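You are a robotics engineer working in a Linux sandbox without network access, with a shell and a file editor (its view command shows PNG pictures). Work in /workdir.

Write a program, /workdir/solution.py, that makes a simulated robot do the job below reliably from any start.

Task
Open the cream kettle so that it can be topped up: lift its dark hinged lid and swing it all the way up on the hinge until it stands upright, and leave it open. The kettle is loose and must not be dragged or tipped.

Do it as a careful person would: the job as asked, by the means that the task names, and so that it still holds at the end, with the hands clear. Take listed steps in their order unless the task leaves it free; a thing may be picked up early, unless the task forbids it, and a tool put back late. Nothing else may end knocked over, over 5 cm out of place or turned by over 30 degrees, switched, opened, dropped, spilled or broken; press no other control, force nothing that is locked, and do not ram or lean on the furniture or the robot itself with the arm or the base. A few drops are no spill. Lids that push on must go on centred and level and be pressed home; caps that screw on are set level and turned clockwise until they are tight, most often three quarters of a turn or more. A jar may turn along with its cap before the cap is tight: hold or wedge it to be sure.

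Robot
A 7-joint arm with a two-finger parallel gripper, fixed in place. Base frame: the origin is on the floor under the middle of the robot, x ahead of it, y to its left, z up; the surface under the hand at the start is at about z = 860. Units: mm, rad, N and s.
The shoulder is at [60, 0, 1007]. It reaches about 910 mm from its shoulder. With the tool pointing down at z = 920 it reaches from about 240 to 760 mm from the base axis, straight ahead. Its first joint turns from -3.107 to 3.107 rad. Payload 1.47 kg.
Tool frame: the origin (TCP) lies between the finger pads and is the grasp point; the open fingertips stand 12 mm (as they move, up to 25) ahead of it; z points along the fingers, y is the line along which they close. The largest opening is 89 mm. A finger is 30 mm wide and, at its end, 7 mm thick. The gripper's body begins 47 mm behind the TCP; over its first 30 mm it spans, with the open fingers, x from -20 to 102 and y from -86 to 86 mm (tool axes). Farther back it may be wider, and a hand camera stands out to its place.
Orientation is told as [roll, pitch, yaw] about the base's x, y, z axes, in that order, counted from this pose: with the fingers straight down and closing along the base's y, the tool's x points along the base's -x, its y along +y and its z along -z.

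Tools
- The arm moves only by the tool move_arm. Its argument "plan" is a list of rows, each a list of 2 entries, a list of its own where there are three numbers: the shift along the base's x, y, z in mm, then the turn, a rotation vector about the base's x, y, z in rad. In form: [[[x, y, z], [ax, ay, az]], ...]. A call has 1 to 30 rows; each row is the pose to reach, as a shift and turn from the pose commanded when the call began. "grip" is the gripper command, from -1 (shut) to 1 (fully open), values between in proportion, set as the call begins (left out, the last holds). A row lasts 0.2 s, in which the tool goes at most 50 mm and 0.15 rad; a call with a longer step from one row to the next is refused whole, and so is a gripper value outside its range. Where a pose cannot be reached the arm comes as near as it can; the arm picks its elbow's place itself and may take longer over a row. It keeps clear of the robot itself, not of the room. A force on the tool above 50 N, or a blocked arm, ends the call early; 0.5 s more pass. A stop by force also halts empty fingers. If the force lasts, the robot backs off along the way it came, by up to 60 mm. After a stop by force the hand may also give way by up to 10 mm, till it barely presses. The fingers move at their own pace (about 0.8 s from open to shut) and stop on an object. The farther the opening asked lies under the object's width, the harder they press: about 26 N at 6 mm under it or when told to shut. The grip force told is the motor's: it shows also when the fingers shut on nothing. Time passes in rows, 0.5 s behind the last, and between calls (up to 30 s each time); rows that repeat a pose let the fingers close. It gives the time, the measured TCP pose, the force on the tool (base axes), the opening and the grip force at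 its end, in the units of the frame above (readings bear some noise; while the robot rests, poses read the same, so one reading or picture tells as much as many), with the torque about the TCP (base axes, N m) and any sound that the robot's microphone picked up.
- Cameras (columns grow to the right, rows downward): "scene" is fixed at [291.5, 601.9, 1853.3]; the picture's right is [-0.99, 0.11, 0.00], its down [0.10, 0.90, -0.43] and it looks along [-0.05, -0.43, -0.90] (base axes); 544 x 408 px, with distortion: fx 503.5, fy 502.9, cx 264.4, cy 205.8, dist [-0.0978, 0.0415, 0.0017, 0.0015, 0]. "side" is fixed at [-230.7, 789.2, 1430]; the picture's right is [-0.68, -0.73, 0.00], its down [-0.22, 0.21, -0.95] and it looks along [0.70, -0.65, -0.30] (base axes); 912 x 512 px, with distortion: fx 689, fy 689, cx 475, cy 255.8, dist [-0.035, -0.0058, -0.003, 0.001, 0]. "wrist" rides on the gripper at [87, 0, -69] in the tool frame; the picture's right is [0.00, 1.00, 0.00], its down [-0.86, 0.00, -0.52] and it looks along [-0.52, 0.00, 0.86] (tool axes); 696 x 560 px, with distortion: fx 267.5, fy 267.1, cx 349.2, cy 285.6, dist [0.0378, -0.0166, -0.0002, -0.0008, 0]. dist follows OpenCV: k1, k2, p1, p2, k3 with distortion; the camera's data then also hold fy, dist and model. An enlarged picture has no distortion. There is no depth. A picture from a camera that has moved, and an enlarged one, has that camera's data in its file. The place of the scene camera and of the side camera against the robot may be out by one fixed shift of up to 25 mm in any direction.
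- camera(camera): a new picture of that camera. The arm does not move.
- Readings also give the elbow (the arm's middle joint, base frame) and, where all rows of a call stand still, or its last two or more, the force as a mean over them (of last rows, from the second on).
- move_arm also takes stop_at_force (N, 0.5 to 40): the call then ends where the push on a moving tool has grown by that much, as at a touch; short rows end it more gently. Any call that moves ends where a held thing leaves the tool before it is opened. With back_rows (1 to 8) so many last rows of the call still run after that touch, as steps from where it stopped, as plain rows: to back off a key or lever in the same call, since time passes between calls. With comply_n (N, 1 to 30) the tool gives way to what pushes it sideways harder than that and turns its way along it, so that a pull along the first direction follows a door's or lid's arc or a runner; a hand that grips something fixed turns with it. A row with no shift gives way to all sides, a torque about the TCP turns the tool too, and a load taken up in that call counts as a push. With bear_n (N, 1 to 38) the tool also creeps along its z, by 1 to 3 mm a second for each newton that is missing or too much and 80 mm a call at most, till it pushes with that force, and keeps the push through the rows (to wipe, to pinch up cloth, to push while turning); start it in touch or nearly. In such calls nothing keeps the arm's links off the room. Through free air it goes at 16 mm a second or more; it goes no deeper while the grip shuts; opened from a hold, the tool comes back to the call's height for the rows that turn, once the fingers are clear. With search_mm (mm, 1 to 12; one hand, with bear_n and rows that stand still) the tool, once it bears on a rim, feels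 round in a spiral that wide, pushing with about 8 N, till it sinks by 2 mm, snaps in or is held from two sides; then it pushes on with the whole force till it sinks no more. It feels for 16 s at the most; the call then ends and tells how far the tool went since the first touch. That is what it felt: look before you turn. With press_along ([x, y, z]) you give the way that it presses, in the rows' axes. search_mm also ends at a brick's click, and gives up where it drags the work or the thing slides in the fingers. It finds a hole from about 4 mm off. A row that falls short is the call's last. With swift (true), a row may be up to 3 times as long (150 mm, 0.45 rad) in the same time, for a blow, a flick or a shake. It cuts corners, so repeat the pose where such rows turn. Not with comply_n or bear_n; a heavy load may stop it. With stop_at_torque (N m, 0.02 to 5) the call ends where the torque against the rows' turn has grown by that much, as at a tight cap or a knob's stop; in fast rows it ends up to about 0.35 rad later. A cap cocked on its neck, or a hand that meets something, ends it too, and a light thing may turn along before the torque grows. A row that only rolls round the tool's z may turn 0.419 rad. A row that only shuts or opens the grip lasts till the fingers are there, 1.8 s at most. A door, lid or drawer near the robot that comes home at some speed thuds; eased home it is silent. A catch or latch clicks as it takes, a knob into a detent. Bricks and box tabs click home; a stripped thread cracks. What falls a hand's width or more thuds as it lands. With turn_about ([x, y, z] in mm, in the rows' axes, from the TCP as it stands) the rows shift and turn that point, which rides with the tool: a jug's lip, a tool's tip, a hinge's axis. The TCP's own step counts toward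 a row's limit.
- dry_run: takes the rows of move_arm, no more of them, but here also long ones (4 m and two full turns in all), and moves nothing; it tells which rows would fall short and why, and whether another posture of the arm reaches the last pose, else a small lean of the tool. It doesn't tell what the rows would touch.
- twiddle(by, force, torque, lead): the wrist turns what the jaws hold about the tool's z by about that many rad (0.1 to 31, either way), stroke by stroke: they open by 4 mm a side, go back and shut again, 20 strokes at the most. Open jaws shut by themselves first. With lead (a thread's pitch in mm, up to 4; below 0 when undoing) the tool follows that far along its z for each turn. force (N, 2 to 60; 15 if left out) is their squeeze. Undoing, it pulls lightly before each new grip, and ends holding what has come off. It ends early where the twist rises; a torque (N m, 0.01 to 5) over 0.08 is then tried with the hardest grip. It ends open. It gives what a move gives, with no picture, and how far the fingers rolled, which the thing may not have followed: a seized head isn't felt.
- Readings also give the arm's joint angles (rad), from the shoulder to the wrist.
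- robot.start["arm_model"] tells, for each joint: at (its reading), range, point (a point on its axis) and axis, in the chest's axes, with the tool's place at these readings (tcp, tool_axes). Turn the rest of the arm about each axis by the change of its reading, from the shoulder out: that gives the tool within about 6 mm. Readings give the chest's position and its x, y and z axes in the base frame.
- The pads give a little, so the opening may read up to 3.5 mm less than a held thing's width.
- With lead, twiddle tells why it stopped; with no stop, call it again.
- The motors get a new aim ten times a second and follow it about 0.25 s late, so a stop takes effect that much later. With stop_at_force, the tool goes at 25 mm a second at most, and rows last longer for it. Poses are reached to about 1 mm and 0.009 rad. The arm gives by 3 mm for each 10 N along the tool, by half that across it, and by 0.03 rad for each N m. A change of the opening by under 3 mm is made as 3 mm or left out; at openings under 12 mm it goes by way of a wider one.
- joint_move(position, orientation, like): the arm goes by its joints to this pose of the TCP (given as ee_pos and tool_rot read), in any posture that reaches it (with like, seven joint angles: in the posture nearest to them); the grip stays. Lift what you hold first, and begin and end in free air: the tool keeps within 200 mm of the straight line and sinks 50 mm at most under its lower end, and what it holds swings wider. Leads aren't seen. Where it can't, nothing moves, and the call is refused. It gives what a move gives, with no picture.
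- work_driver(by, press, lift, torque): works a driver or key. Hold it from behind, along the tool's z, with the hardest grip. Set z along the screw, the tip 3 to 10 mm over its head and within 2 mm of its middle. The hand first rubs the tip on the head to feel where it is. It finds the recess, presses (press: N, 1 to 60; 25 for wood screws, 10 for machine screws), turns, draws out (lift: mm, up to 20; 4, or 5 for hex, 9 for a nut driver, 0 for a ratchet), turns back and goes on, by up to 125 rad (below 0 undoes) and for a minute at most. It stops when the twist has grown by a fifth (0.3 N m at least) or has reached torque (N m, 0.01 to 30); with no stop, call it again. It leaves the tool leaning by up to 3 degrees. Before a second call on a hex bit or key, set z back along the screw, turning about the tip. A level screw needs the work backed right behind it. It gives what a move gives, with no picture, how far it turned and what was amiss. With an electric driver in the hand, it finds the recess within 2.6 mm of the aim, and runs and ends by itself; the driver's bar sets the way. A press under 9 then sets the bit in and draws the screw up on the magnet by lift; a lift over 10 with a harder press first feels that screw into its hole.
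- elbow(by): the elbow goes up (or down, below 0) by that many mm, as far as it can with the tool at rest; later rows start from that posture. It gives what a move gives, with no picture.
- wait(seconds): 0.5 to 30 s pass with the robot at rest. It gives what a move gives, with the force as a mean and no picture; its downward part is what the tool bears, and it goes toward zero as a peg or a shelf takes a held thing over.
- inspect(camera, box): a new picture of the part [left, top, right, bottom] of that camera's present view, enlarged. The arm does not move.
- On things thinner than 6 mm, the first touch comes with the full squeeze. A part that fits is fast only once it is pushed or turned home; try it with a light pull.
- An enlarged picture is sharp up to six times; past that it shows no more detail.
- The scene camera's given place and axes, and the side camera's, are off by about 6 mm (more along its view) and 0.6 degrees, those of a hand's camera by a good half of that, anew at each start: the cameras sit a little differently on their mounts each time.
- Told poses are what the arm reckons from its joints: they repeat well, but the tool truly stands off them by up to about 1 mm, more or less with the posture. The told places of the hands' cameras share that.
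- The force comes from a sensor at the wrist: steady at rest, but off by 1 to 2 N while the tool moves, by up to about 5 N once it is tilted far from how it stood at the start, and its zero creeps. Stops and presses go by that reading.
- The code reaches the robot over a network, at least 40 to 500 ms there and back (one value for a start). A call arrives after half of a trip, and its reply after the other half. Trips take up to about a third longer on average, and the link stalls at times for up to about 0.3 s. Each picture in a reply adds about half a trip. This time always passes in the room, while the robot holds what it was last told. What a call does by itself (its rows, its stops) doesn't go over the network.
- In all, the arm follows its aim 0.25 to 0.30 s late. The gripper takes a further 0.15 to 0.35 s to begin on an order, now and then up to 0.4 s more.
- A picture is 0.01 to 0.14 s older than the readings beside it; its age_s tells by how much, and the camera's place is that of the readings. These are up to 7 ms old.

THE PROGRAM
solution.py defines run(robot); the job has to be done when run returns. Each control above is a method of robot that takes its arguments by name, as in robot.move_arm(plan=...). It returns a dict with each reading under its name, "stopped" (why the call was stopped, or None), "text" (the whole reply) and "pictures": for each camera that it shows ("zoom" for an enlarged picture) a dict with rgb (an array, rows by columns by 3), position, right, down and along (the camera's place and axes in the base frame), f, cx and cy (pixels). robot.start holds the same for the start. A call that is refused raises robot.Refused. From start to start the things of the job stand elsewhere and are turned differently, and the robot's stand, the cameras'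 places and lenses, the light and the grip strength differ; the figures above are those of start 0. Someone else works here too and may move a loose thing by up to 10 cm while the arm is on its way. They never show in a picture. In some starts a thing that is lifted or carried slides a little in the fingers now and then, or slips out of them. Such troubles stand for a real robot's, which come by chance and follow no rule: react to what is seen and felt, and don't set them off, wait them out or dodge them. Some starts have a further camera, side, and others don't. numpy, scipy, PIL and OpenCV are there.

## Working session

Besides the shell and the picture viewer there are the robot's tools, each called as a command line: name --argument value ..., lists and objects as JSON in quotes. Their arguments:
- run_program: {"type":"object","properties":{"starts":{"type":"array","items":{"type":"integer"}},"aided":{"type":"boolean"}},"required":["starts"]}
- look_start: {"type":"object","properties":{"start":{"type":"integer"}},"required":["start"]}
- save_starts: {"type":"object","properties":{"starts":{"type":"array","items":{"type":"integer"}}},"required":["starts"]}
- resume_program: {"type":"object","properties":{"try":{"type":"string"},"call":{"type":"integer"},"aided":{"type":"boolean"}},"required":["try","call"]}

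Start 0 reads:
time: 0.0
ee_pos: [18.9, 379.2, 1248.1]
tool_rot: [0.002, 0.0, 0.0]
force: [0.0, 0.0, 0.0]
moment: [0.0, 0.0, 0.0]
grip_width: 88.7
finger_force: 0.1
joint angles: [1.672, -0.143, 0.005, 1.363, 0.0, 1.92, -1.464]
elbow: [59.0, 10.0, 1304.0]
chest position: [0.2, 0.2, 1007.0]
chest axes: [[1.0, 0.0, 0.0], [0.0, 1.0, 0.0], [0.0, 0.0, 1.0]]
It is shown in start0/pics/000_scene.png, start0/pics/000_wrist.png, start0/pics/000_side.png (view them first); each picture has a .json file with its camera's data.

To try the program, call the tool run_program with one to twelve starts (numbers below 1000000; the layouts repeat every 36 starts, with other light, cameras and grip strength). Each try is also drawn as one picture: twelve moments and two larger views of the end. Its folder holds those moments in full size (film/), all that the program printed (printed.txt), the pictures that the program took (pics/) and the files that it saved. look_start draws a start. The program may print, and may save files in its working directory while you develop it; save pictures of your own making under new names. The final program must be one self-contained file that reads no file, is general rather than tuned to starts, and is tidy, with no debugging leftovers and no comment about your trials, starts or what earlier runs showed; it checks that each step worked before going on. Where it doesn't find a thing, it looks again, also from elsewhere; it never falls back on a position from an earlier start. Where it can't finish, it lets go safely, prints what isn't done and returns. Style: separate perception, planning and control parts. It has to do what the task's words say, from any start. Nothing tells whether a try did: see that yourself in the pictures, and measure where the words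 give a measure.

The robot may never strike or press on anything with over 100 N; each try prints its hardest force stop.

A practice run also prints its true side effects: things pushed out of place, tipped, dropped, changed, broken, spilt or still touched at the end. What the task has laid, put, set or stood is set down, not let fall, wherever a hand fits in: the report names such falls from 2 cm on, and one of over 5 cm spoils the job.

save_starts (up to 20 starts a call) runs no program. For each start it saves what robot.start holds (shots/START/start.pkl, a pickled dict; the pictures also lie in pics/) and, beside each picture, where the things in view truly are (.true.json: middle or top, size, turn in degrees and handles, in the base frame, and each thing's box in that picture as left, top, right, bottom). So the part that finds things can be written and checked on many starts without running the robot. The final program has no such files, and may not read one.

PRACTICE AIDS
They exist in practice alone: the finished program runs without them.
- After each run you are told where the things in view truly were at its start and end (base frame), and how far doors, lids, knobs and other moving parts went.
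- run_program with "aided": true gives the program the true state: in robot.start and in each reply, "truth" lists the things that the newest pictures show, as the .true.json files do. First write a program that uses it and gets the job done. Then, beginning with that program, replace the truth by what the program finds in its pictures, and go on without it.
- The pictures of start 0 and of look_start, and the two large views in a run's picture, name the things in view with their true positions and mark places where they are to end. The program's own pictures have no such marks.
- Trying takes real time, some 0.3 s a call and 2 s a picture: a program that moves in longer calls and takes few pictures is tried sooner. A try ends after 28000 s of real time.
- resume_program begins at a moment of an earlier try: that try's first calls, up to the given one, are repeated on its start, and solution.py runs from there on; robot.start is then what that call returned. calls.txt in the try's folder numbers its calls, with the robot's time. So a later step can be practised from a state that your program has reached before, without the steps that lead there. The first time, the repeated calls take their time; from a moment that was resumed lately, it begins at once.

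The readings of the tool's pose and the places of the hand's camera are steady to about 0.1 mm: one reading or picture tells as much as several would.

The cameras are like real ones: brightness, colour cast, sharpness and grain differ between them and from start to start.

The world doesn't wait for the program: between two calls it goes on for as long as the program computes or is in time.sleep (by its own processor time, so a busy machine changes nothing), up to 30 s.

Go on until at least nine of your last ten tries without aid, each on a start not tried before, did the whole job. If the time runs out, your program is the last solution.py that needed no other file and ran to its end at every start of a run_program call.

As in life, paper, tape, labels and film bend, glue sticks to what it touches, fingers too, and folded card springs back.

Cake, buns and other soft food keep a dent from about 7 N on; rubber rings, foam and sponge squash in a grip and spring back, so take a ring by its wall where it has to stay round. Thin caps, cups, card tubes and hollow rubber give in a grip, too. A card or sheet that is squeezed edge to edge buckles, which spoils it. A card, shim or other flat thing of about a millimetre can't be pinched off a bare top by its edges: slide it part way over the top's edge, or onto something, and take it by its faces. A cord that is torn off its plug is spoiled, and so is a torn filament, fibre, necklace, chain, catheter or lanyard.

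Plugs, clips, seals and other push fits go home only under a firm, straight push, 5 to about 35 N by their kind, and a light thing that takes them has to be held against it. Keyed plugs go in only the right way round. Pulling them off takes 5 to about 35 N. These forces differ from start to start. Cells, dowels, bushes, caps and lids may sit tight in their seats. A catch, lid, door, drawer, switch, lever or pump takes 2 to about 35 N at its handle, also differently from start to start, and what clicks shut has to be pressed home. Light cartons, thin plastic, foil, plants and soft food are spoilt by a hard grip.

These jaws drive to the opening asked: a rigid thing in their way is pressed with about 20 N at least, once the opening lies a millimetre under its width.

```bash
cd /workdir; ls -laR . | head -50; cat start0/pics/*.json; nproc; python3 -c "import cv2, scipy, numpy; print(cv2.__version__, scipy.__version__, numpy.__version__)"; pip list 2>/dev/null
```

```text
.:
total 16
drwxr-xr-x  4 agent agent 4096 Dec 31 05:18 .
drwxr-xr-x 22 root  root  4096 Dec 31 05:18 ..
drwxr-xr-x  2 agent agent 4096 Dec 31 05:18 pics
drwxr-xr-x  3 agent agent 4096 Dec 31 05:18 start0

./pics:
total 8
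drwxr-xr-x 2 agent agent 4096 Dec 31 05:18 .
drwxr-xr-x 4 agent agent 4096 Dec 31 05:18 ..

./start0:
total 12
drwxr-xr-x 3 agent agent 4096 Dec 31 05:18 .
drwxr-xr-x 4 agent agent 4096 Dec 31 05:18 ..
drwxr-xr-x 2 agent agent 4096 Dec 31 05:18 pics

./start0/pics:
total 1500
drwxr-xr-x 2 agent agent   4096 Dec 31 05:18 .
drwxr-xr-x 3 agent agent   4096 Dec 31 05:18 ..
-rw-r--r-- 1 agent agent    273 Jan  1  1970 000_scene.json
-rw-r--r-- 1 agent agent 323730 Jan  1  1970 000_scene.png
-rw-r--r-- 1 agent agent    275 Jan  1  1970 000_side.json
-rw-r--r-- 1 agent agent 635051 Jan  1  1970 000_side.png
-rw-r--r-- 1 agent agent    271 Jan  1  1970 000_wrist.json
-rw-r--r-- 1 agent agent 545921 Jan  1  1970 000_wrist.png
{"position": [291.5, 601.9, 1853.3], "right": [-0.9941, 0.1083, 0.0], "down": [0.0977, 0.8973, -0.4305], "along": [-0.0466, -0.428, -0.9026], "f": 503.5, "cx": 264.4, "cy": 205.8, "fy": 502.9, "dist": [-0.0978, 0.0415, 0.0017, 0.0015, 0], "model": "radial", "age_s": 0.123}{"position": [-230.7, 789.2, 1430.0], "right": [-0.6841, -0.7294, 0.0], "down": [-0.2204, 0.2067, -0.9533], "along": [0.6953, -0.6521, -0.3021], "f": 689.0, "cx": 475.0, "cy": 255.8, "fy": 689.0, "dist": [-0.035, -0.0058, -0.003, 0.001, 0], "model": "radial", "age_s": 0.111}{"position": [-67.3, 379.8, 1317.5], "right": [-0.0012, 1.0, 0.0021], "down": [0.8562, -0.0, 0.5166], "along": [0.5166, 0.0025, -0.8562], "f": 267.5, "cx": 349.2, "cy": 285.6, "fy": 267.1, "dist": [0.0378, -0.0166, -0.0002, -0.0008, 0], "model": "radial", "age_s": 0.139}2
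4.12.0 1.16.1 2.3.5
```

View /workdir/start0/pics/000_scene.png

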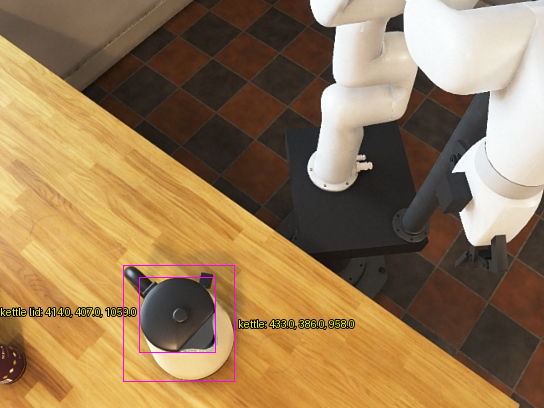

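View /workdir/start0/pics/000_wrist.png

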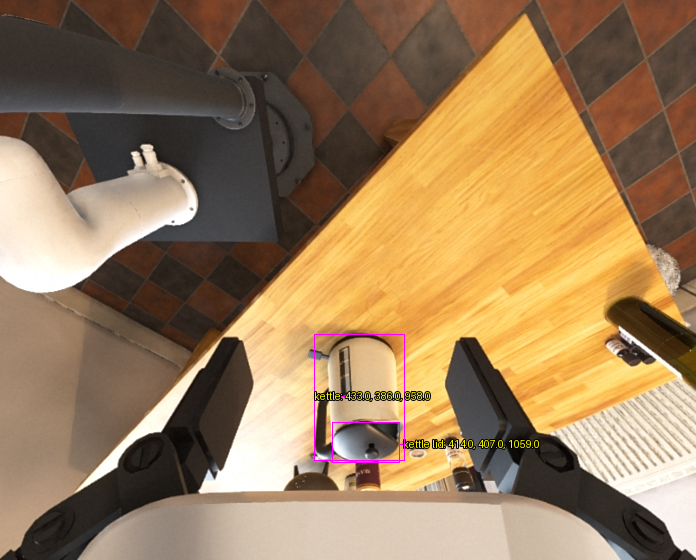

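View /workdir/start0/pics/000_side.png

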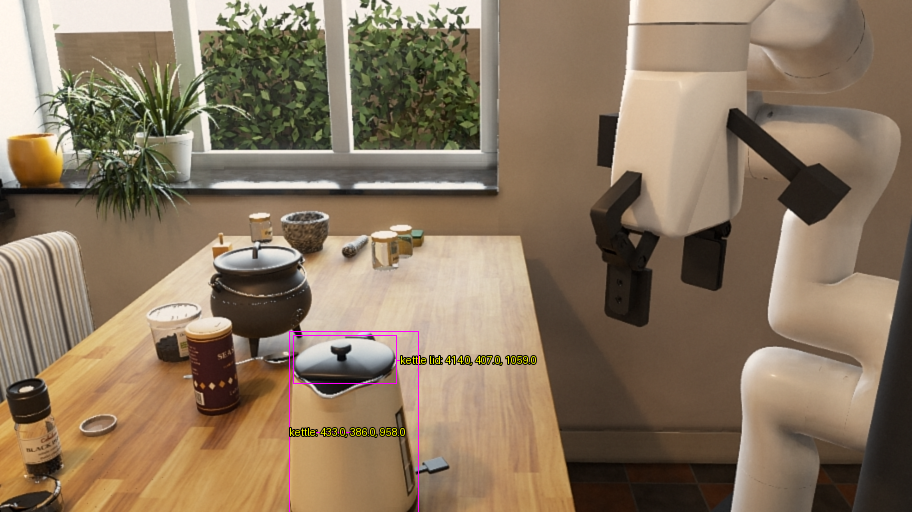

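save_starts --starts '[0,1,2,3,4,5,6,7,8,9,10,11,12,13,14,15,16,17,18,19]'

```text
shots/0: start.pkl, pics/000_scene.true.json, pics/000_wrist.true.json, pics/000_side.true.json
shots/1: start.pkl, pics/000_scene.true.json, pics/000_wrist.true.json, pics/000_side.true.json
shots/2: start.pkl, pics/000_scene.true.json, pics/000_wrist.true.json, pics/000_side.true.json
shots/3: start.pkl, pics/000_scene.true.json, pics/000_wrist.true.json, pics/000_side.true.json
shots/4: start.pkl, pics/000_scene.true.json, pics/000_wrist.true.json, pics/000_side.true.json
shots/5: start.pkl, pics/000_scene.true.json, pics/000_wrist.true.json, pics/000_side.true.json
shots/6: start.pkl, pics/000_scene.true.json, pics/000_wrist.true.json, pics/000_side.true.json
shots/7: start.pkl, pics/000_scene.true.json, pics/000_wrist.true.json, pics/000_side.true.json
shots/8: start.pkl, pics/000_scene.true.json, pics/000_wrist.true.json, pics/000_side.true.json
shots/9: start.pkl, pics/000_scene.true.json, pics/000_wrist.true.json, pics/000_side.true.json
shots/10: start.pkl, pics/000_scene.true.json, pics/000_wrist.true.json, pics/000_side.true.json
shots/11: start.pkl, pics/000_scene.true.json, pics/000_wrist.true.json, pics/000_side.true.json
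shots/12: start.pkl, pics/000_scene.true.json, pics/000_wrist.true.json, pics/000_side.true.json
shots/13: start.pkl, pics/000_scene.true.json, pics/000_wrist.true.json, pics/000_side.true.json
shots/14: start.pkl, pics/000_scene.true.json, pics/000_wrist.true.json, pics/000_side.true.json
shots/15: start.pkl, pics/000_scene.true.json, pics/000_wrist.true.json, pics/000_side.true.json
shots/16: start.pkl, pics/000_scene.true.json, pics/000_wrist.true.json, pics/000_side.true.json
shots/17: start.pkl, pics/000_scene.true.json, pics/000_wrist.true.json, pics/000_side.true.json
shots/18: start.pkl, pics/000_scene.true.json, pics/000_wrist.true.json, pics/000_side.true.json
shots/19: start.pkl, pics/000_scene.true.json, pics/000_wrist.true.json, pics/000_side.true.json
```

```bash
cd /workdir; ls shots/0 shots/0/pics; cat shots/0/pics/*.true.json; echo; python3 -c "
import pickle
d=pickle.load(open('shots/0/start.pkl','rb'))
for k,v in d.items():
    if k!='pictures': print(k,v)
for c,p in d['pictures'].items():
    print(c,{k:(v if k!='rgb' else v.shape) for k,v in p.items()})
"; for i in $(seq 0 19); do echo $i; cat shots/$i/pics/000_scene.true.json; echo; done
```

```text
shots/0:
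pics
start.pkl

shots/0/pics:
000_scene.json
000_scene.png
000_scene.true.json
000_side.json
000_side.png
000_side.true.json
000_wrist.json
000_wrist.png
000_wrist.true.json
{"time_s": 0.0, "things": [{"name": "kettle lid", "centre": [414.0, 407.0, 1059.0], "handles": [[403.0, 418.0, 1082.0]], "moves": "turns", "axis": [0.73, 0.69, 0.0], "pivot": [454.0, 364.0, 1059.0], "now": -0.0, "shut_open": [0.0, 82.0], "box": [139, 277, 215, 352]}, {"name": "kettle", "centre": [433.0, 386.0, 958.0], "size": [219.0, 156.0, 196.0], "yaw": -46.0, "tilt": 0, "foot_top_z": [860.0, 1056.0], "handles": [[498.0, 318.0, 973.0]], "box": [123, 265, 234, 381]}]}{"time_s": 0.0, "things": [{"name": "kettle lid", "centre": [414.0, 407.0, 1059.0], "handles": [[403.0, 418.0, 1082.0]], "moves": "turns", "axis": [0.73, 0.69, 0.0], "pivot": [454.0, 364.0, 1059.0], "now": -0.0, "shut_open": [0.0, 82.0], "box": [293, 335, 396, 383]}, {"name": "kettle", "centre": [433.0, 386.0, 958.0], "size": [219.0, 156.0, 196.0], "yaw": -46.0, "tilt": 0, "foot_top_z": [860.0, 1056.0], "handles": [[498.0, 318.0, 973.0]], "box": [289, 331, 418, 529]}]}{"time_s": 0.0, "things": [{"name": "kettle lid", "centre": [414.0, 407.0, 1059.0], "handles": [[403.0, 418.0, 1082.0]], "moves": "turns", "axis": [0.73, 0.69, 0.0], "pivot": [454.0, 364.0, 1059.0], "now": -0.0, "shut_open": [0.0, 82.0], "box": [332, 422, 399, 462]}, {"name": "kettle", "centre": [433.0, 386.0, 958.0], "size": [219.0, 156.0, 196.0], "yaw": -46.0, "tilt": 0, "foot_top_z": [860.0, 1056.0], "handles": [[498.0, 318.0, 973.0]], "box": [314, 334, 404, 460]}]}
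stopped None
text time: 0.0
ee_pos: [18.9, 379.2, 1248.1]
tool_rot: [0.002, 0.0, 0.0]
force: [0.0, 0.0, 0.0]
moment: [0.0, 0.0, 0.0]
grip_width: 88.7
finger_force: 0.1
joint angles: [1.672, -0.143, 0.005, 1.363, 0.0, 1.92, -1.464]
elbow: [59.0, 10.0, 1304.0]
chest position: [0.2, 0.2, 1007.0]
chest axes: [[1.0, 0.0, 0.0], [0.0, 1.0, 0.0], [0.0, 0.0, 1.0]]
time 0.0
ee_pos [18.9, 379.2, 1248.1]
tool_rot [0.002, 0.0, 0.0]
force [0.0, 0.0, 0.0]
moment [0.0, 0.0, 0.0]
grip_width 88.7
finger_force 0.1
joint angles [1.672, -0.143, 0.005, 1.363, 0.0, 1.92, -1.464]
elbow [59.0, 10.0, 1304.0]
chest position [0.2, 0.2, 1007.0]
chest axes [[1.0, 0.0, 0.0], [0.0, 1.0, 0.0], [0.0, 0.0, 1.0]]
arm_model {'at': [1.67133, -0.14277, 0.00593, 1.36328, 0.00087, 1.91986, -1.46433], 'range': [[-3.05433, 3.05433], [-2.02458, 2.05949], [-3.05433, 3.05433], [-0.05236, 3.15905], [-3.05433, 3.05433], [-1.65806, 3.10669], [-3.05433, 3.05433]], 'point': [[60.0, 0.0, 0.0], [60.0, 0.0, 0.0], [64.2, -41.5, 290.0], [58.7, 10.2, 297.5], [27.1, 303.6, 487.8], [27.1, 303.6, 487.8], [19.0, 379.3, 390.9]], 'axis': [[0.0, 0.0, 1.0], [-0.9949, -0.1004, 0.0], [0.0143, -0.1416, 0.9898], [-0.9943, -0.1063, -0.0009], [-0.1002, 0.9339, 0.3433], [-0.9943, -0.1066, -0.0001], [-0.0001, 0.0013, -1.0]], 'slides': [False, False, False, False, False, False, False], 'tcp': [19.0, 379.4, 241.1], 'tool_axes': [[-1.0, -0.0003, 0.0001], [-0.0003, 1.0, 0.0013], [-0.0001, 0.0013, -1.0]]}
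scene {'position': array([ 291.5,  601.9, 1853.3]), 'right': array([-0.9941,  0.1083,  0.    ]), 'down': array([ 0.0977,  0.8973, -0.4305]), 'along': array([-0.0466, -0.428 , -0.9026]), 'f': 503.5, 'cx': 264.4, 'cy': 205.8, 'fy': 502.9, 'dist': array([-0.0978,  0.0415,  0.0017,  0.0015,  0.    ]), 'model': 'radial', 'age_s': 0.123, 'rgb': (408, 544, 3)}
wrist {'position': array([ -67.3,  379.8, 1317.5]), 'right': array([-0.0012,  1.    ,  0.0021]), 'down': array([ 0.8562, -0.    ,  0.5166]), 'along': array([ 0.5166,  0.0025, -0.8562]), 'f': 267.5, 'cx': 349.2, 'cy': 285.6, 'fy': 267.1, 'dist': array([ 0.0378, -0.0166, -0.0002, -0.0008,  0.    ]), 'model': 'radial', 'age_s': 0.139, 'rgb': (560, 696, 3)}
side {'position': array([-230.7,  789.2, 1430. ]), 'right': array([-0.6841, -0.7294,  0.    ]), 'down': array([-0.2204,  0.2067, -0.9533]), 'along': array([ 0.6953, -0.6521, -0.3021]), 'f': 689.0, 'cx': 475.0, 'cy': 255.8, 'fy': 689.0, 'dist': array([-0.035 , -0.0058, -0.003 ,  0.001 ,  0.    ]), 'model': 'radial', 'age_s': 0.111, 'rgb': (512, 912, 3)}
0
{"time_s": 0.0, "things": [{"name": "kettle lid", "centre": [414.0, 407.0, 1059.0], "handles": [[403.0, 418.0, 1082.0]], "moves": "turns", "axis": [0.73, 0.69, 0.0], "pivot": [454.0, 364.0, 1059.0], "now": -0.0, "shut_open": [0.0, 82.0], "box": [139, 277, 215, 352]}, {"name": "kettle", "centre": [433.0, 386.0, 958.0], "size": [219.0, 156.0, 196.0], "yaw": -46.0, "tilt": 0, "foot_top_z": [860.0, 1056.0], "handles": [[498.0, 318.0, 973.0]], "box": [123, 265, 234, 381]}]}
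1
{"time_s": 0.0, "things": [{"name": "kettle lid", "centre": [589.0, 211.0, 1059.0], "handles": [[581.0, 225.0, 1082.0]], "moves": "turns", "axis": [0.87, 0.49, 0.0], "pivot": [617.0, 160.0, 1059.0], "now": -0.0, "shut_open": [0.0, 82.0], "box": [244, 247, 304, 313]}, {"name": "kettle", "centre": [602.0, 186.0, 958.0], "size": [219.0, 156.0, 196.0], "yaw": -60.0, "tilt": 0, "foot_top_z": [860.0, 1056.0], "handles": [[649.0, 105.0, 973.0]], "box": [208, 258, 325, 328]}]}
2
{"time_s": 0.0, "things": [{"name": "kettle lid", "centre": [300.0, 394.0, 1059.0], "handles": [[285.0, 399.0, 1082.0]], "moves": "turns", "axis": [0.36, 0.93, 0.0], "pivot": [354.0, 373.0, 1059.0], "now": -0.0, "shut_open": [0.0, 82.0], "box": [232, 253, 308, 328]}, {"name": "kettle", "centre": [326.0, 383.0, 958.0], "size": [219.0, 156.0, 196.0], "yaw": -21.0, "tilt": 0, "foot_top_z": [860.0, 1056.0], "handles": [[414.0, 350.0, 973.0]], "box": [193, 260, 324, 355]}, {"name": "kettle switch", "centre": [314.0, 285.0, 882.0], "handles": [[315.0, 280.0, 886.0]], "moves": "turns", "axis": [0.99, 0.16, 0.0], "pivot": [308.0, 323.0, 882.0], "now": -0.0, "shut_open": [0.0, 14.0], "box": [223, 261, 242, 279]}]}
3
{"time_s": 0.0, "things": [{"name": "kettle lid", "centre": [611.0, 370.0, 1059.0], "handles": [[620.0, 384.0, 1082.0]], "moves": "turns", "axis": [0.81, -0.58, 0.0], "pivot": [577.0, 323.0, 1059.0], "now": -0.0, "shut_open": [0.0, 82.0], "box": [248, 264, 314, 331]}, {"name": "kettle", "centre": [594.0, 348.0, 958.0], "size": [219.0, 156.0, 196.0], "yaw": -125.0, "tilt": 0, "foot_top_z": [860.0, 1056.0], "handles": [[540.0, 272.0, 973.0]], "box": [242, 239, 315, 351]}]}
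4
{"time_s": 0.0, "things": [{"name": "kettle lid", "centre": [387.0, 483.0, 1059.0], "handles": [[372.0, 476.0, 1082.0]], "moves": "turns", "axis": [-0.41, 0.91, 0.0], "pivot": [440.0, 507.0, 1059.0], "now": -0.0, "shut_open": [0.0, 82.0], "box": [324, 214, 392, 280]}, {"name": "kettle", "centre": [413.0, 495.0, 958.0], "size": [219.0, 156.0, 196.0], "yaw": 24.0, "tilt": 0, "foot_top_z": [860.0, 1056.0], "handles": [[498.0, 533.0, 973.0]], "box": [304, 200, 390, 328]}]}
5
{"time_s": 0.0, "things": [{"name": "kettle lid", "centre": [537.0, 491.0, 1059.0], "handles": [[524.0, 501.0, 1082.0]], "moves": "turns", "axis": [0.64, 0.77, 0.0], "pivot": [581.0, 454.0, 1059.0], "now": -0.0, "shut_open": [0.0, 82.0], "box": [241, 260, 309, 329]}, {"name": "kettle", "centre": [558.0, 473.0, 958.0], "size": [219.0, 156.0, 196.0], "yaw": -40.0, "tilt": 0, "foot_top_z": [860.0, 1056.0], "handles": [[630.0, 413.0, 973.0]], "box": [208, 260, 322, 338]}]}
6
{"time_s": 0.0, "things": [{"name": "kettle lid", "centre": [417.0, 386.0, 1059.0], "handles": [[426.0, 399.0, 1082.0]], "moves": "turns", "axis": [0.81, -0.59, 0.0], "pivot": [382.0, 339.0, 1059.0], "now": -0.0, "shut_open": [0.0, 82.0], "box": [222, 251, 303, 326]}, {"name": "kettle", "centre": [400.0, 364.0, 958.0], "size": [219.0, 156.0, 196.0], "yaw": -126.0, "tilt": 0, "foot_top_z": [860.0, 1056.0], "handles": [[345.0, 288.0, 973.0]], "box": [219, 217, 306, 356]}]}
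7
{"time_s": 0.0, "things": [{"name": "kettle lid", "centre": [291.0, 609.0, 1059.0], "handles": [[307.0, 612.0, 1082.0]], "moves": "turns", "axis": [0.14, -0.99, 0.0], "pivot": [234.0, 602.0, 1059.0], "now": -0.0, "shut_open": [0.0, 82.0], "box": [159, 192, 230, 262]}, {"name": "kettle", "centre": [263.0, 606.0, 958.0], "size": [219.0, 156.0, 196.0], "yaw": -172.0, "tilt": 0, "foot_top_z": [860.0, 1056.0], "handles": [[171.0, 592.0, 973.0]], "box": [149, 192, 266, 269]}]}
8
{"time_s": 0.0, "things": [{"name": "kettle lid", "centre": [332.0, 565.0, 1059.0], "handles": [[327.0, 581.0, 1082.0]], "moves": "turns", "axis": [0.97, 0.25, 0.0], "pivot": [346.0, 509.0, 1059.0], "now": -0.0, "shut_open": [0.0, 82.0], "box": [188, 120, 257, 187]}, {"name": "kettle", "centre": [339.0, 538.0, 958.0], "size": [219.0, 156.0, 196.0], "yaw": -75.0, "tilt": 0, "foot_top_z": [860.0, 1056.0], "handles": [[362.0, 448.0, 973.0]], "box": [181, 121, 284, 198]}, {"name": "kettle switch", "centre": [251.0, 490.0, 882.0], "handles": [[248.0, 487.0, 886.0]], "moves": "turns", "axis": [0.7, -0.71, 0.0], "pivot": [279.0, 518.0, 882.0], "now": -0.0, "shut_open": [0.0, 14.0], "box": [218, 198, 231, 221]}]}
9
{"time_s": 0.0, "things": [{"name": "kettle lid", "centre": [507.0, 525.0, 1059.0], "handles": [[492.0, 531.0, 1082.0]], "moves": "turns", "axis": [0.39, 0.92, 0.0], "pivot": [561.0, 501.0, 1059.0], "now": -0.0, "shut_open": [0.0, 82.0], "box": [199, 259, 266, 332]}, {"name": "kettle", "centre": [533.0, 513.0, 958.0], "size": [219.0, 156.0, 196.0], "yaw": -23.0, "tilt": 0, "foot_top_z": [860.0, 1056.0], "handles": [[619.0, 477.0, 973.0]], "box": [164, 255, 289, 336]}]}
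10
{"time_s": 0.0, "things": [{"name": "kettle lid", "centre": [520.0, 633.0, 1059.0], "handles": [[506.0, 641.0, 1082.0]], "moves": "turns", "axis": [0.54, 0.84, 0.0], "pivot": [569.0, 602.0, 1059.0], "now": -0.0, "shut_open": [0.0, 82.0], "box": [341, 225, 389, 273]}, {"name": "kettle", "centre": [543.0, 618.0, 958.0], "size": [219.0, 156.0, 196.0], "yaw": -32.0, "tilt": 0, "foot_top_z": [860.0, 1056.0], "handles": [[622.0, 568.0, 973.0]], "box": [321, 224, 388, 296]}]}
11
{"time_s": 0.0, "things": [{"name": "kettle lid", "centre": [371.0, 435.0, 1059.0], "handles": [[386.0, 442.0, 1082.0]], "moves": "turns", "axis": [0.41, -0.91, 0.0], "pivot": [318.0, 411.0, 1059.0], "now": -0.0, "shut_open": [0.0, 82.0], "box": [310, 245, 375, 305]}, {"name": "kettle", "centre": [345.0, 424.0, 958.0], "size": [219.0, 156.0, 196.0], "yaw": -156.0, "tilt": 0, "foot_top_z": [860.0, 1056.0], "handles": [[260.0, 386.0, 973.0]], "box": [293, 219, 372, 336]}]}
12
{"time_s": 0.0, "things": [{"name": "kettle lid", "centre": [474.0, 458.0, 1059.0], "handles": [[490.0, 453.0, 1082.0]], "moves": "turns", "axis": [-0.34, -0.94, 0.0], "pivot": [420.0, 478.0, 1059.0], "now": -0.0, "shut_open": [0.0, 82.0], "box": [295, 191, 369, 266]}, {"name": "kettle", "centre": [448.0, 468.0, 958.0], "size": [219.0, 156.0, 196.0], "yaw": 160.0, "tilt": 0, "foot_top_z": [860.0, 1056.0], "handles": [[360.0, 499.0, 973.0]], "box": [279, 165, 367, 286]}]}
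13
{"time_s": 0.0, "things": [{"name": "kettle lid", "centre": [443.0, 458.0, 1059.0], "handles": [[427.0, 462.0, 1082.0]], "moves": "turns", "axis": [0.31, 0.95, 0.0], "pivot": [498.0, 439.0, 1059.0], "now": -0.0, "shut_open": [0.0, 82.0], "box": [289, 207, 365, 279]}, {"name": "kettle", "centre": [470.0, 449.0, 958.0], "size": [219.0, 156.0, 196.0], "yaw": -18.0, "tilt": 0, "foot_top_z": [860.0, 1056.0], "handles": [[558.0, 419.0, 973.0]], "box": [275, 194, 365, 334]}]}
14
{"time_s": 0.0, "things": [{"name": "kettle lid", "centre": [397.0, 394.0, 1059.0], "handles": [[386.0, 383.0, 1082.0]], "moves": "turns", "axis": [-0.67, 0.74, 0.0], "pivot": [441.0, 432.0, 1059.0], "now": -0.0, "shut_open": [0.0, 82.0], "box": [270, 235, 340, 303]}, {"name": "kettle", "centre": [418.0, 412.0, 958.0], "size": [219.0, 156.0, 196.0], "yaw": 42.0, "tilt": 0, "foot_top_z": [860.0, 1056.0], "handles": [[488.0, 475.0, 973.0]], "box": [258, 236, 366, 320]}]}
15
{"time_s": 0.0, "things": [{"name": "kettle lid", "centre": [317.0, 320.0, 1059.0], "handles": [[330.0, 309.0, 1082.0]], "moves": "turns", "axis": [-0.67, -0.75, 0.0], "pivot": [274.0, 359.0, 1059.0], "now": -0.0, "shut_open": [0.0, 82.0], "box": [249, 241, 326, 318]}, {"name": "kettle", "centre": [297.0, 339.0, 958.0], "size": [219.0, 156.0, 196.0], "yaw": 138.0, "tilt": 0, "foot_top_z": [860.0, 1056.0], "handles": [[227.0, 401.0, 973.0]], "box": [240, 232, 341, 318]}, {"name": "kettle switch", "centre": [343.0, 427.0, 882.0], "handles": [[344.0, 432.0, 886.0]], "moves": "turns", "axis": [-0.98, 0.21, 0.0], "pivot": [335.0, 388.0, 882.0], "now": -0.0, "shut_open": [0.0, 14.0], "box": [320, 291, 342, 309]}]}
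16
{"time_s": 0.0, "things": [{"name": "kettle lid", "centre": [706.0, 3.0, 1059.0], "handles": [[707.0, -13.0, 1082.0]], "moves": "turns", "axis": [-1.0, -0.03, 0.0], "pivot": [705.0, 61.0, 1059.0], "now": -0.0, "shut_open": [0.0, 82.0], "box": [301, 254, 375, 326]}, {"name": "kettle", "centre": [706.0, 31.0, 958.0], "size": [219.0, 156.0, 196.0], "yaw": 92.0, "tilt": 0, "foot_top_z": [860.0, 1056.0], "handles": [[703.0, 125.0, 973.0]], "box": [285, 225, 372, 351]}]}
17
{"time_s": 0.0, "things": [{"name": "kettle lid", "centre": [329.0, 582.0, 1059.0], "handles": [[331.0, 598.0, 1082.0]], "moves": "turns", "axis": [0.99, -0.14, 0.0], "pivot": [321.0, 525.0, 1059.0], "now": -0.0, "shut_open": [0.0, 82.0], "box": [164, 220, 238, 296]}, {"name": "kettle", "centre": [325.0, 554.0, 958.0], "size": [219.0, 156.0, 196.0], "yaw": -98.0, "tilt": 0, "foot_top_z": [860.0, 1056.0], "handles": [[312.0, 462.0, 973.0]], "box": [168, 187, 252, 308]}]}
18
{"time_s": 0.0, "things": [{"name": "kettle lid", "centre": [462.0, 309.0, 1059.0], "handles": [[449.0, 299.0, 1082.0]], "moves": "turns", "axis": [-0.58, 0.81, 0.0], "pivot": [510.0, 343.0, 1059.0], "now": -0.0, "shut_open": [0.0, 82.0], "box": [188, 242, 251, 300]}, {"name": "kettle", "centre": [485.0, 325.0, 958.0], "size": [219.0, 156.0, 196.0], "yaw": 36.0, "tilt": 0, "foot_top_z": [860.0, 1056.0], "handles": [[561.0, 379.0, 973.0]], "box": [193, 223, 263, 337]}]}
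19
{"time_s": 0.0, "things": [{"name": "kettle lid", "centre": [593.0, 295.0, 1059.0], "handles": [[594.0, 311.0, 1082.0]], "moves": "turns", "axis": [0.99, -0.12, 0.0], "pivot": [585.0, 238.0, 1059.0], "now": -0.0, "shut_open": [0.0, 82.0], "box": [304, 181, 376, 252]}, {"name": "kettle", "centre": [589.0, 267.0, 958.0], "size": [219.0, 156.0, 196.0], "yaw": -97.0, "tilt": 0, "foot_top_z": [860.0, 1056.0], "handles": [[577.0, 175.0, 973.0]], "box": [287, 173, 374, 303]}]}
```

save_starts --starts '[20,21,22,23,36,37,38,39,40,41,42,43,44,45,46,47,48,49,50,51]'

```text
shots/20: start.pkl, pics/000_scene.true.json, pics/000_wrist.true.json, pics/000_side.true.json
shots/21: start.pkl, pics/000_scene.true.json, pics/000_wrist.true.json, pics/000_side.true.json
shots/22: start.pkl, pics/000_scene.true.json, pics/000_wrist.true.json, pics/000_side.true.json
shots/23: start.pkl, pics/000_scene.true.json, pics/000_wrist.true.json, pics/000_side.true.json
shots/36: start.pkl, pics/000_scene.true.json, pics/000_wrist.true.json, pics/000_side.true.json
shots/37: start.pkl, pics/000_scene.true.json, pics/000_wrist.true.json, pics/000_side.true.json
shots/38: start.pkl, pics/000_scene.true.json, pics/000_wrist.true.json, pics/000_side.true.json
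shots/39: start.pkl, pics/000_scene.true.json, pics/000_wrist.true.json, pics/000_side.true.json
shots/40: start.pkl, pics/000_scene.true.json, pics/000_wrist.true.json, pics/000_side.true.json
shots/41: start.pkl, pics/000_scene.true.json, pics/000_wrist.true.json, pics/000_side.true.json
shots/42: start.pkl, pics/000_scene.true.json, pics/000_wrist.true.json, pics/000_side.true.json
shots/43: start.pkl, pics/000_scene.true.json, pics/000_wrist.true.json, pics/000_side.true.json
shots/44: start.pkl, pics/000_scene.true.json, pics/000_wrist.true.json, pics/000_side.true.json
shots/45: start.pkl, pics/000_scene.true.json, pics/000_wrist.true.json, pics/000_side.true.json
shots/46: start.pkl, pics/000_scene.true.json, pics/000_wrist.true.json, pics/000_side.true.json
shots/47: start.pkl, pics/000_scene.true.json, pics/000_wrist.true.json, pics/000_side.true.json
shots/48: start.pkl, pics/000_scene.true.json, pics/000_wrist.true.json, pics/000_side.true.json
shots/49: start.pkl, pics/000_scene.true.json, pics/000_wrist.true.json, pics/000_side.true.json
shots/50: start.pkl, pics/000_scene.true.json, pics/000_wrist.true.json, pics/000_side.true.json
shots/51: start.pkl, pics/000_scene.true.json, pics/000_wrist.true.json, pics/000_side.true.json
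```

```bash
cd /workdir; mkdir -p dev; cat > dev/mont.py <<'E'
import cv2, numpy as np, sys
def mont(ims, cols, size=None):
    if size: ims=[cv2.resize(i,size,interpolation=cv2.INTER_AREA if i.shape[1]>size[0] else cv2.INTER_CUBIC) for i in ims]
    while len(ims)%cols: ims.append(np.zeros_like(ims[0]))
    return np.vstack([np.hstack(ims[i:i+cols]) for i in range(0,len(ims),cols)])
E
cd dev; python3 -c "
from mont import *
for n,r in enumerate([range(0,12),range(12,20)]):
    ims=[]
    for i in r:
        im=cv2.imread(f'../shots/{i}/pics/000_scene.png'); print(i,im.shape, cv2.imread(f'../shots/{i}/pics/000_wrist.png').shape)
        cv2.putText(im,str(i),(5,25),0,0.9,(0,255,0),2); ims.append(im)
    cv2.imwrite(f'm{n}.png',mont(ims,4,(500,375)))
"
```

```text
0 (408, 544, 3) (560, 696, 3)
1 (408, 544, 3) (560, 696, 3)
2 (408, 544, 3) (560, 696, 3)
3 (408, 544, 3) (560, 696, 3)
4 (408, 544, 3) (560, 696, 3)
5 (408, 544, 3) (560, 696, 3)
6 (408, 544, 3) (560, 696, 3)
7 (408, 544, 3) (560, 696, 3)
8 (408, 544, 3) (560, 696, 3)
9 (408, 544, 3) (560, 696, 3)
10 (408, 544, 3) (560, 696, 3)
11 (408, 544, 3) (560, 696, 3)
12 (408, 544, 3) (560, 696, 3)
13 (408, 544, 3) (560, 696, 3)
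14 (408, 544, 3) (560, 696, 3)
15 (408, 544, 3) (560, 696, 3)
16 (408, 544, 3) (560, 696, 3)
17 (408, 544, 3) (560, 696, 3)
18 (408, 544, 3) (560, 696, 3)
19 (408, 544, 3) (560, 696, 3)
```

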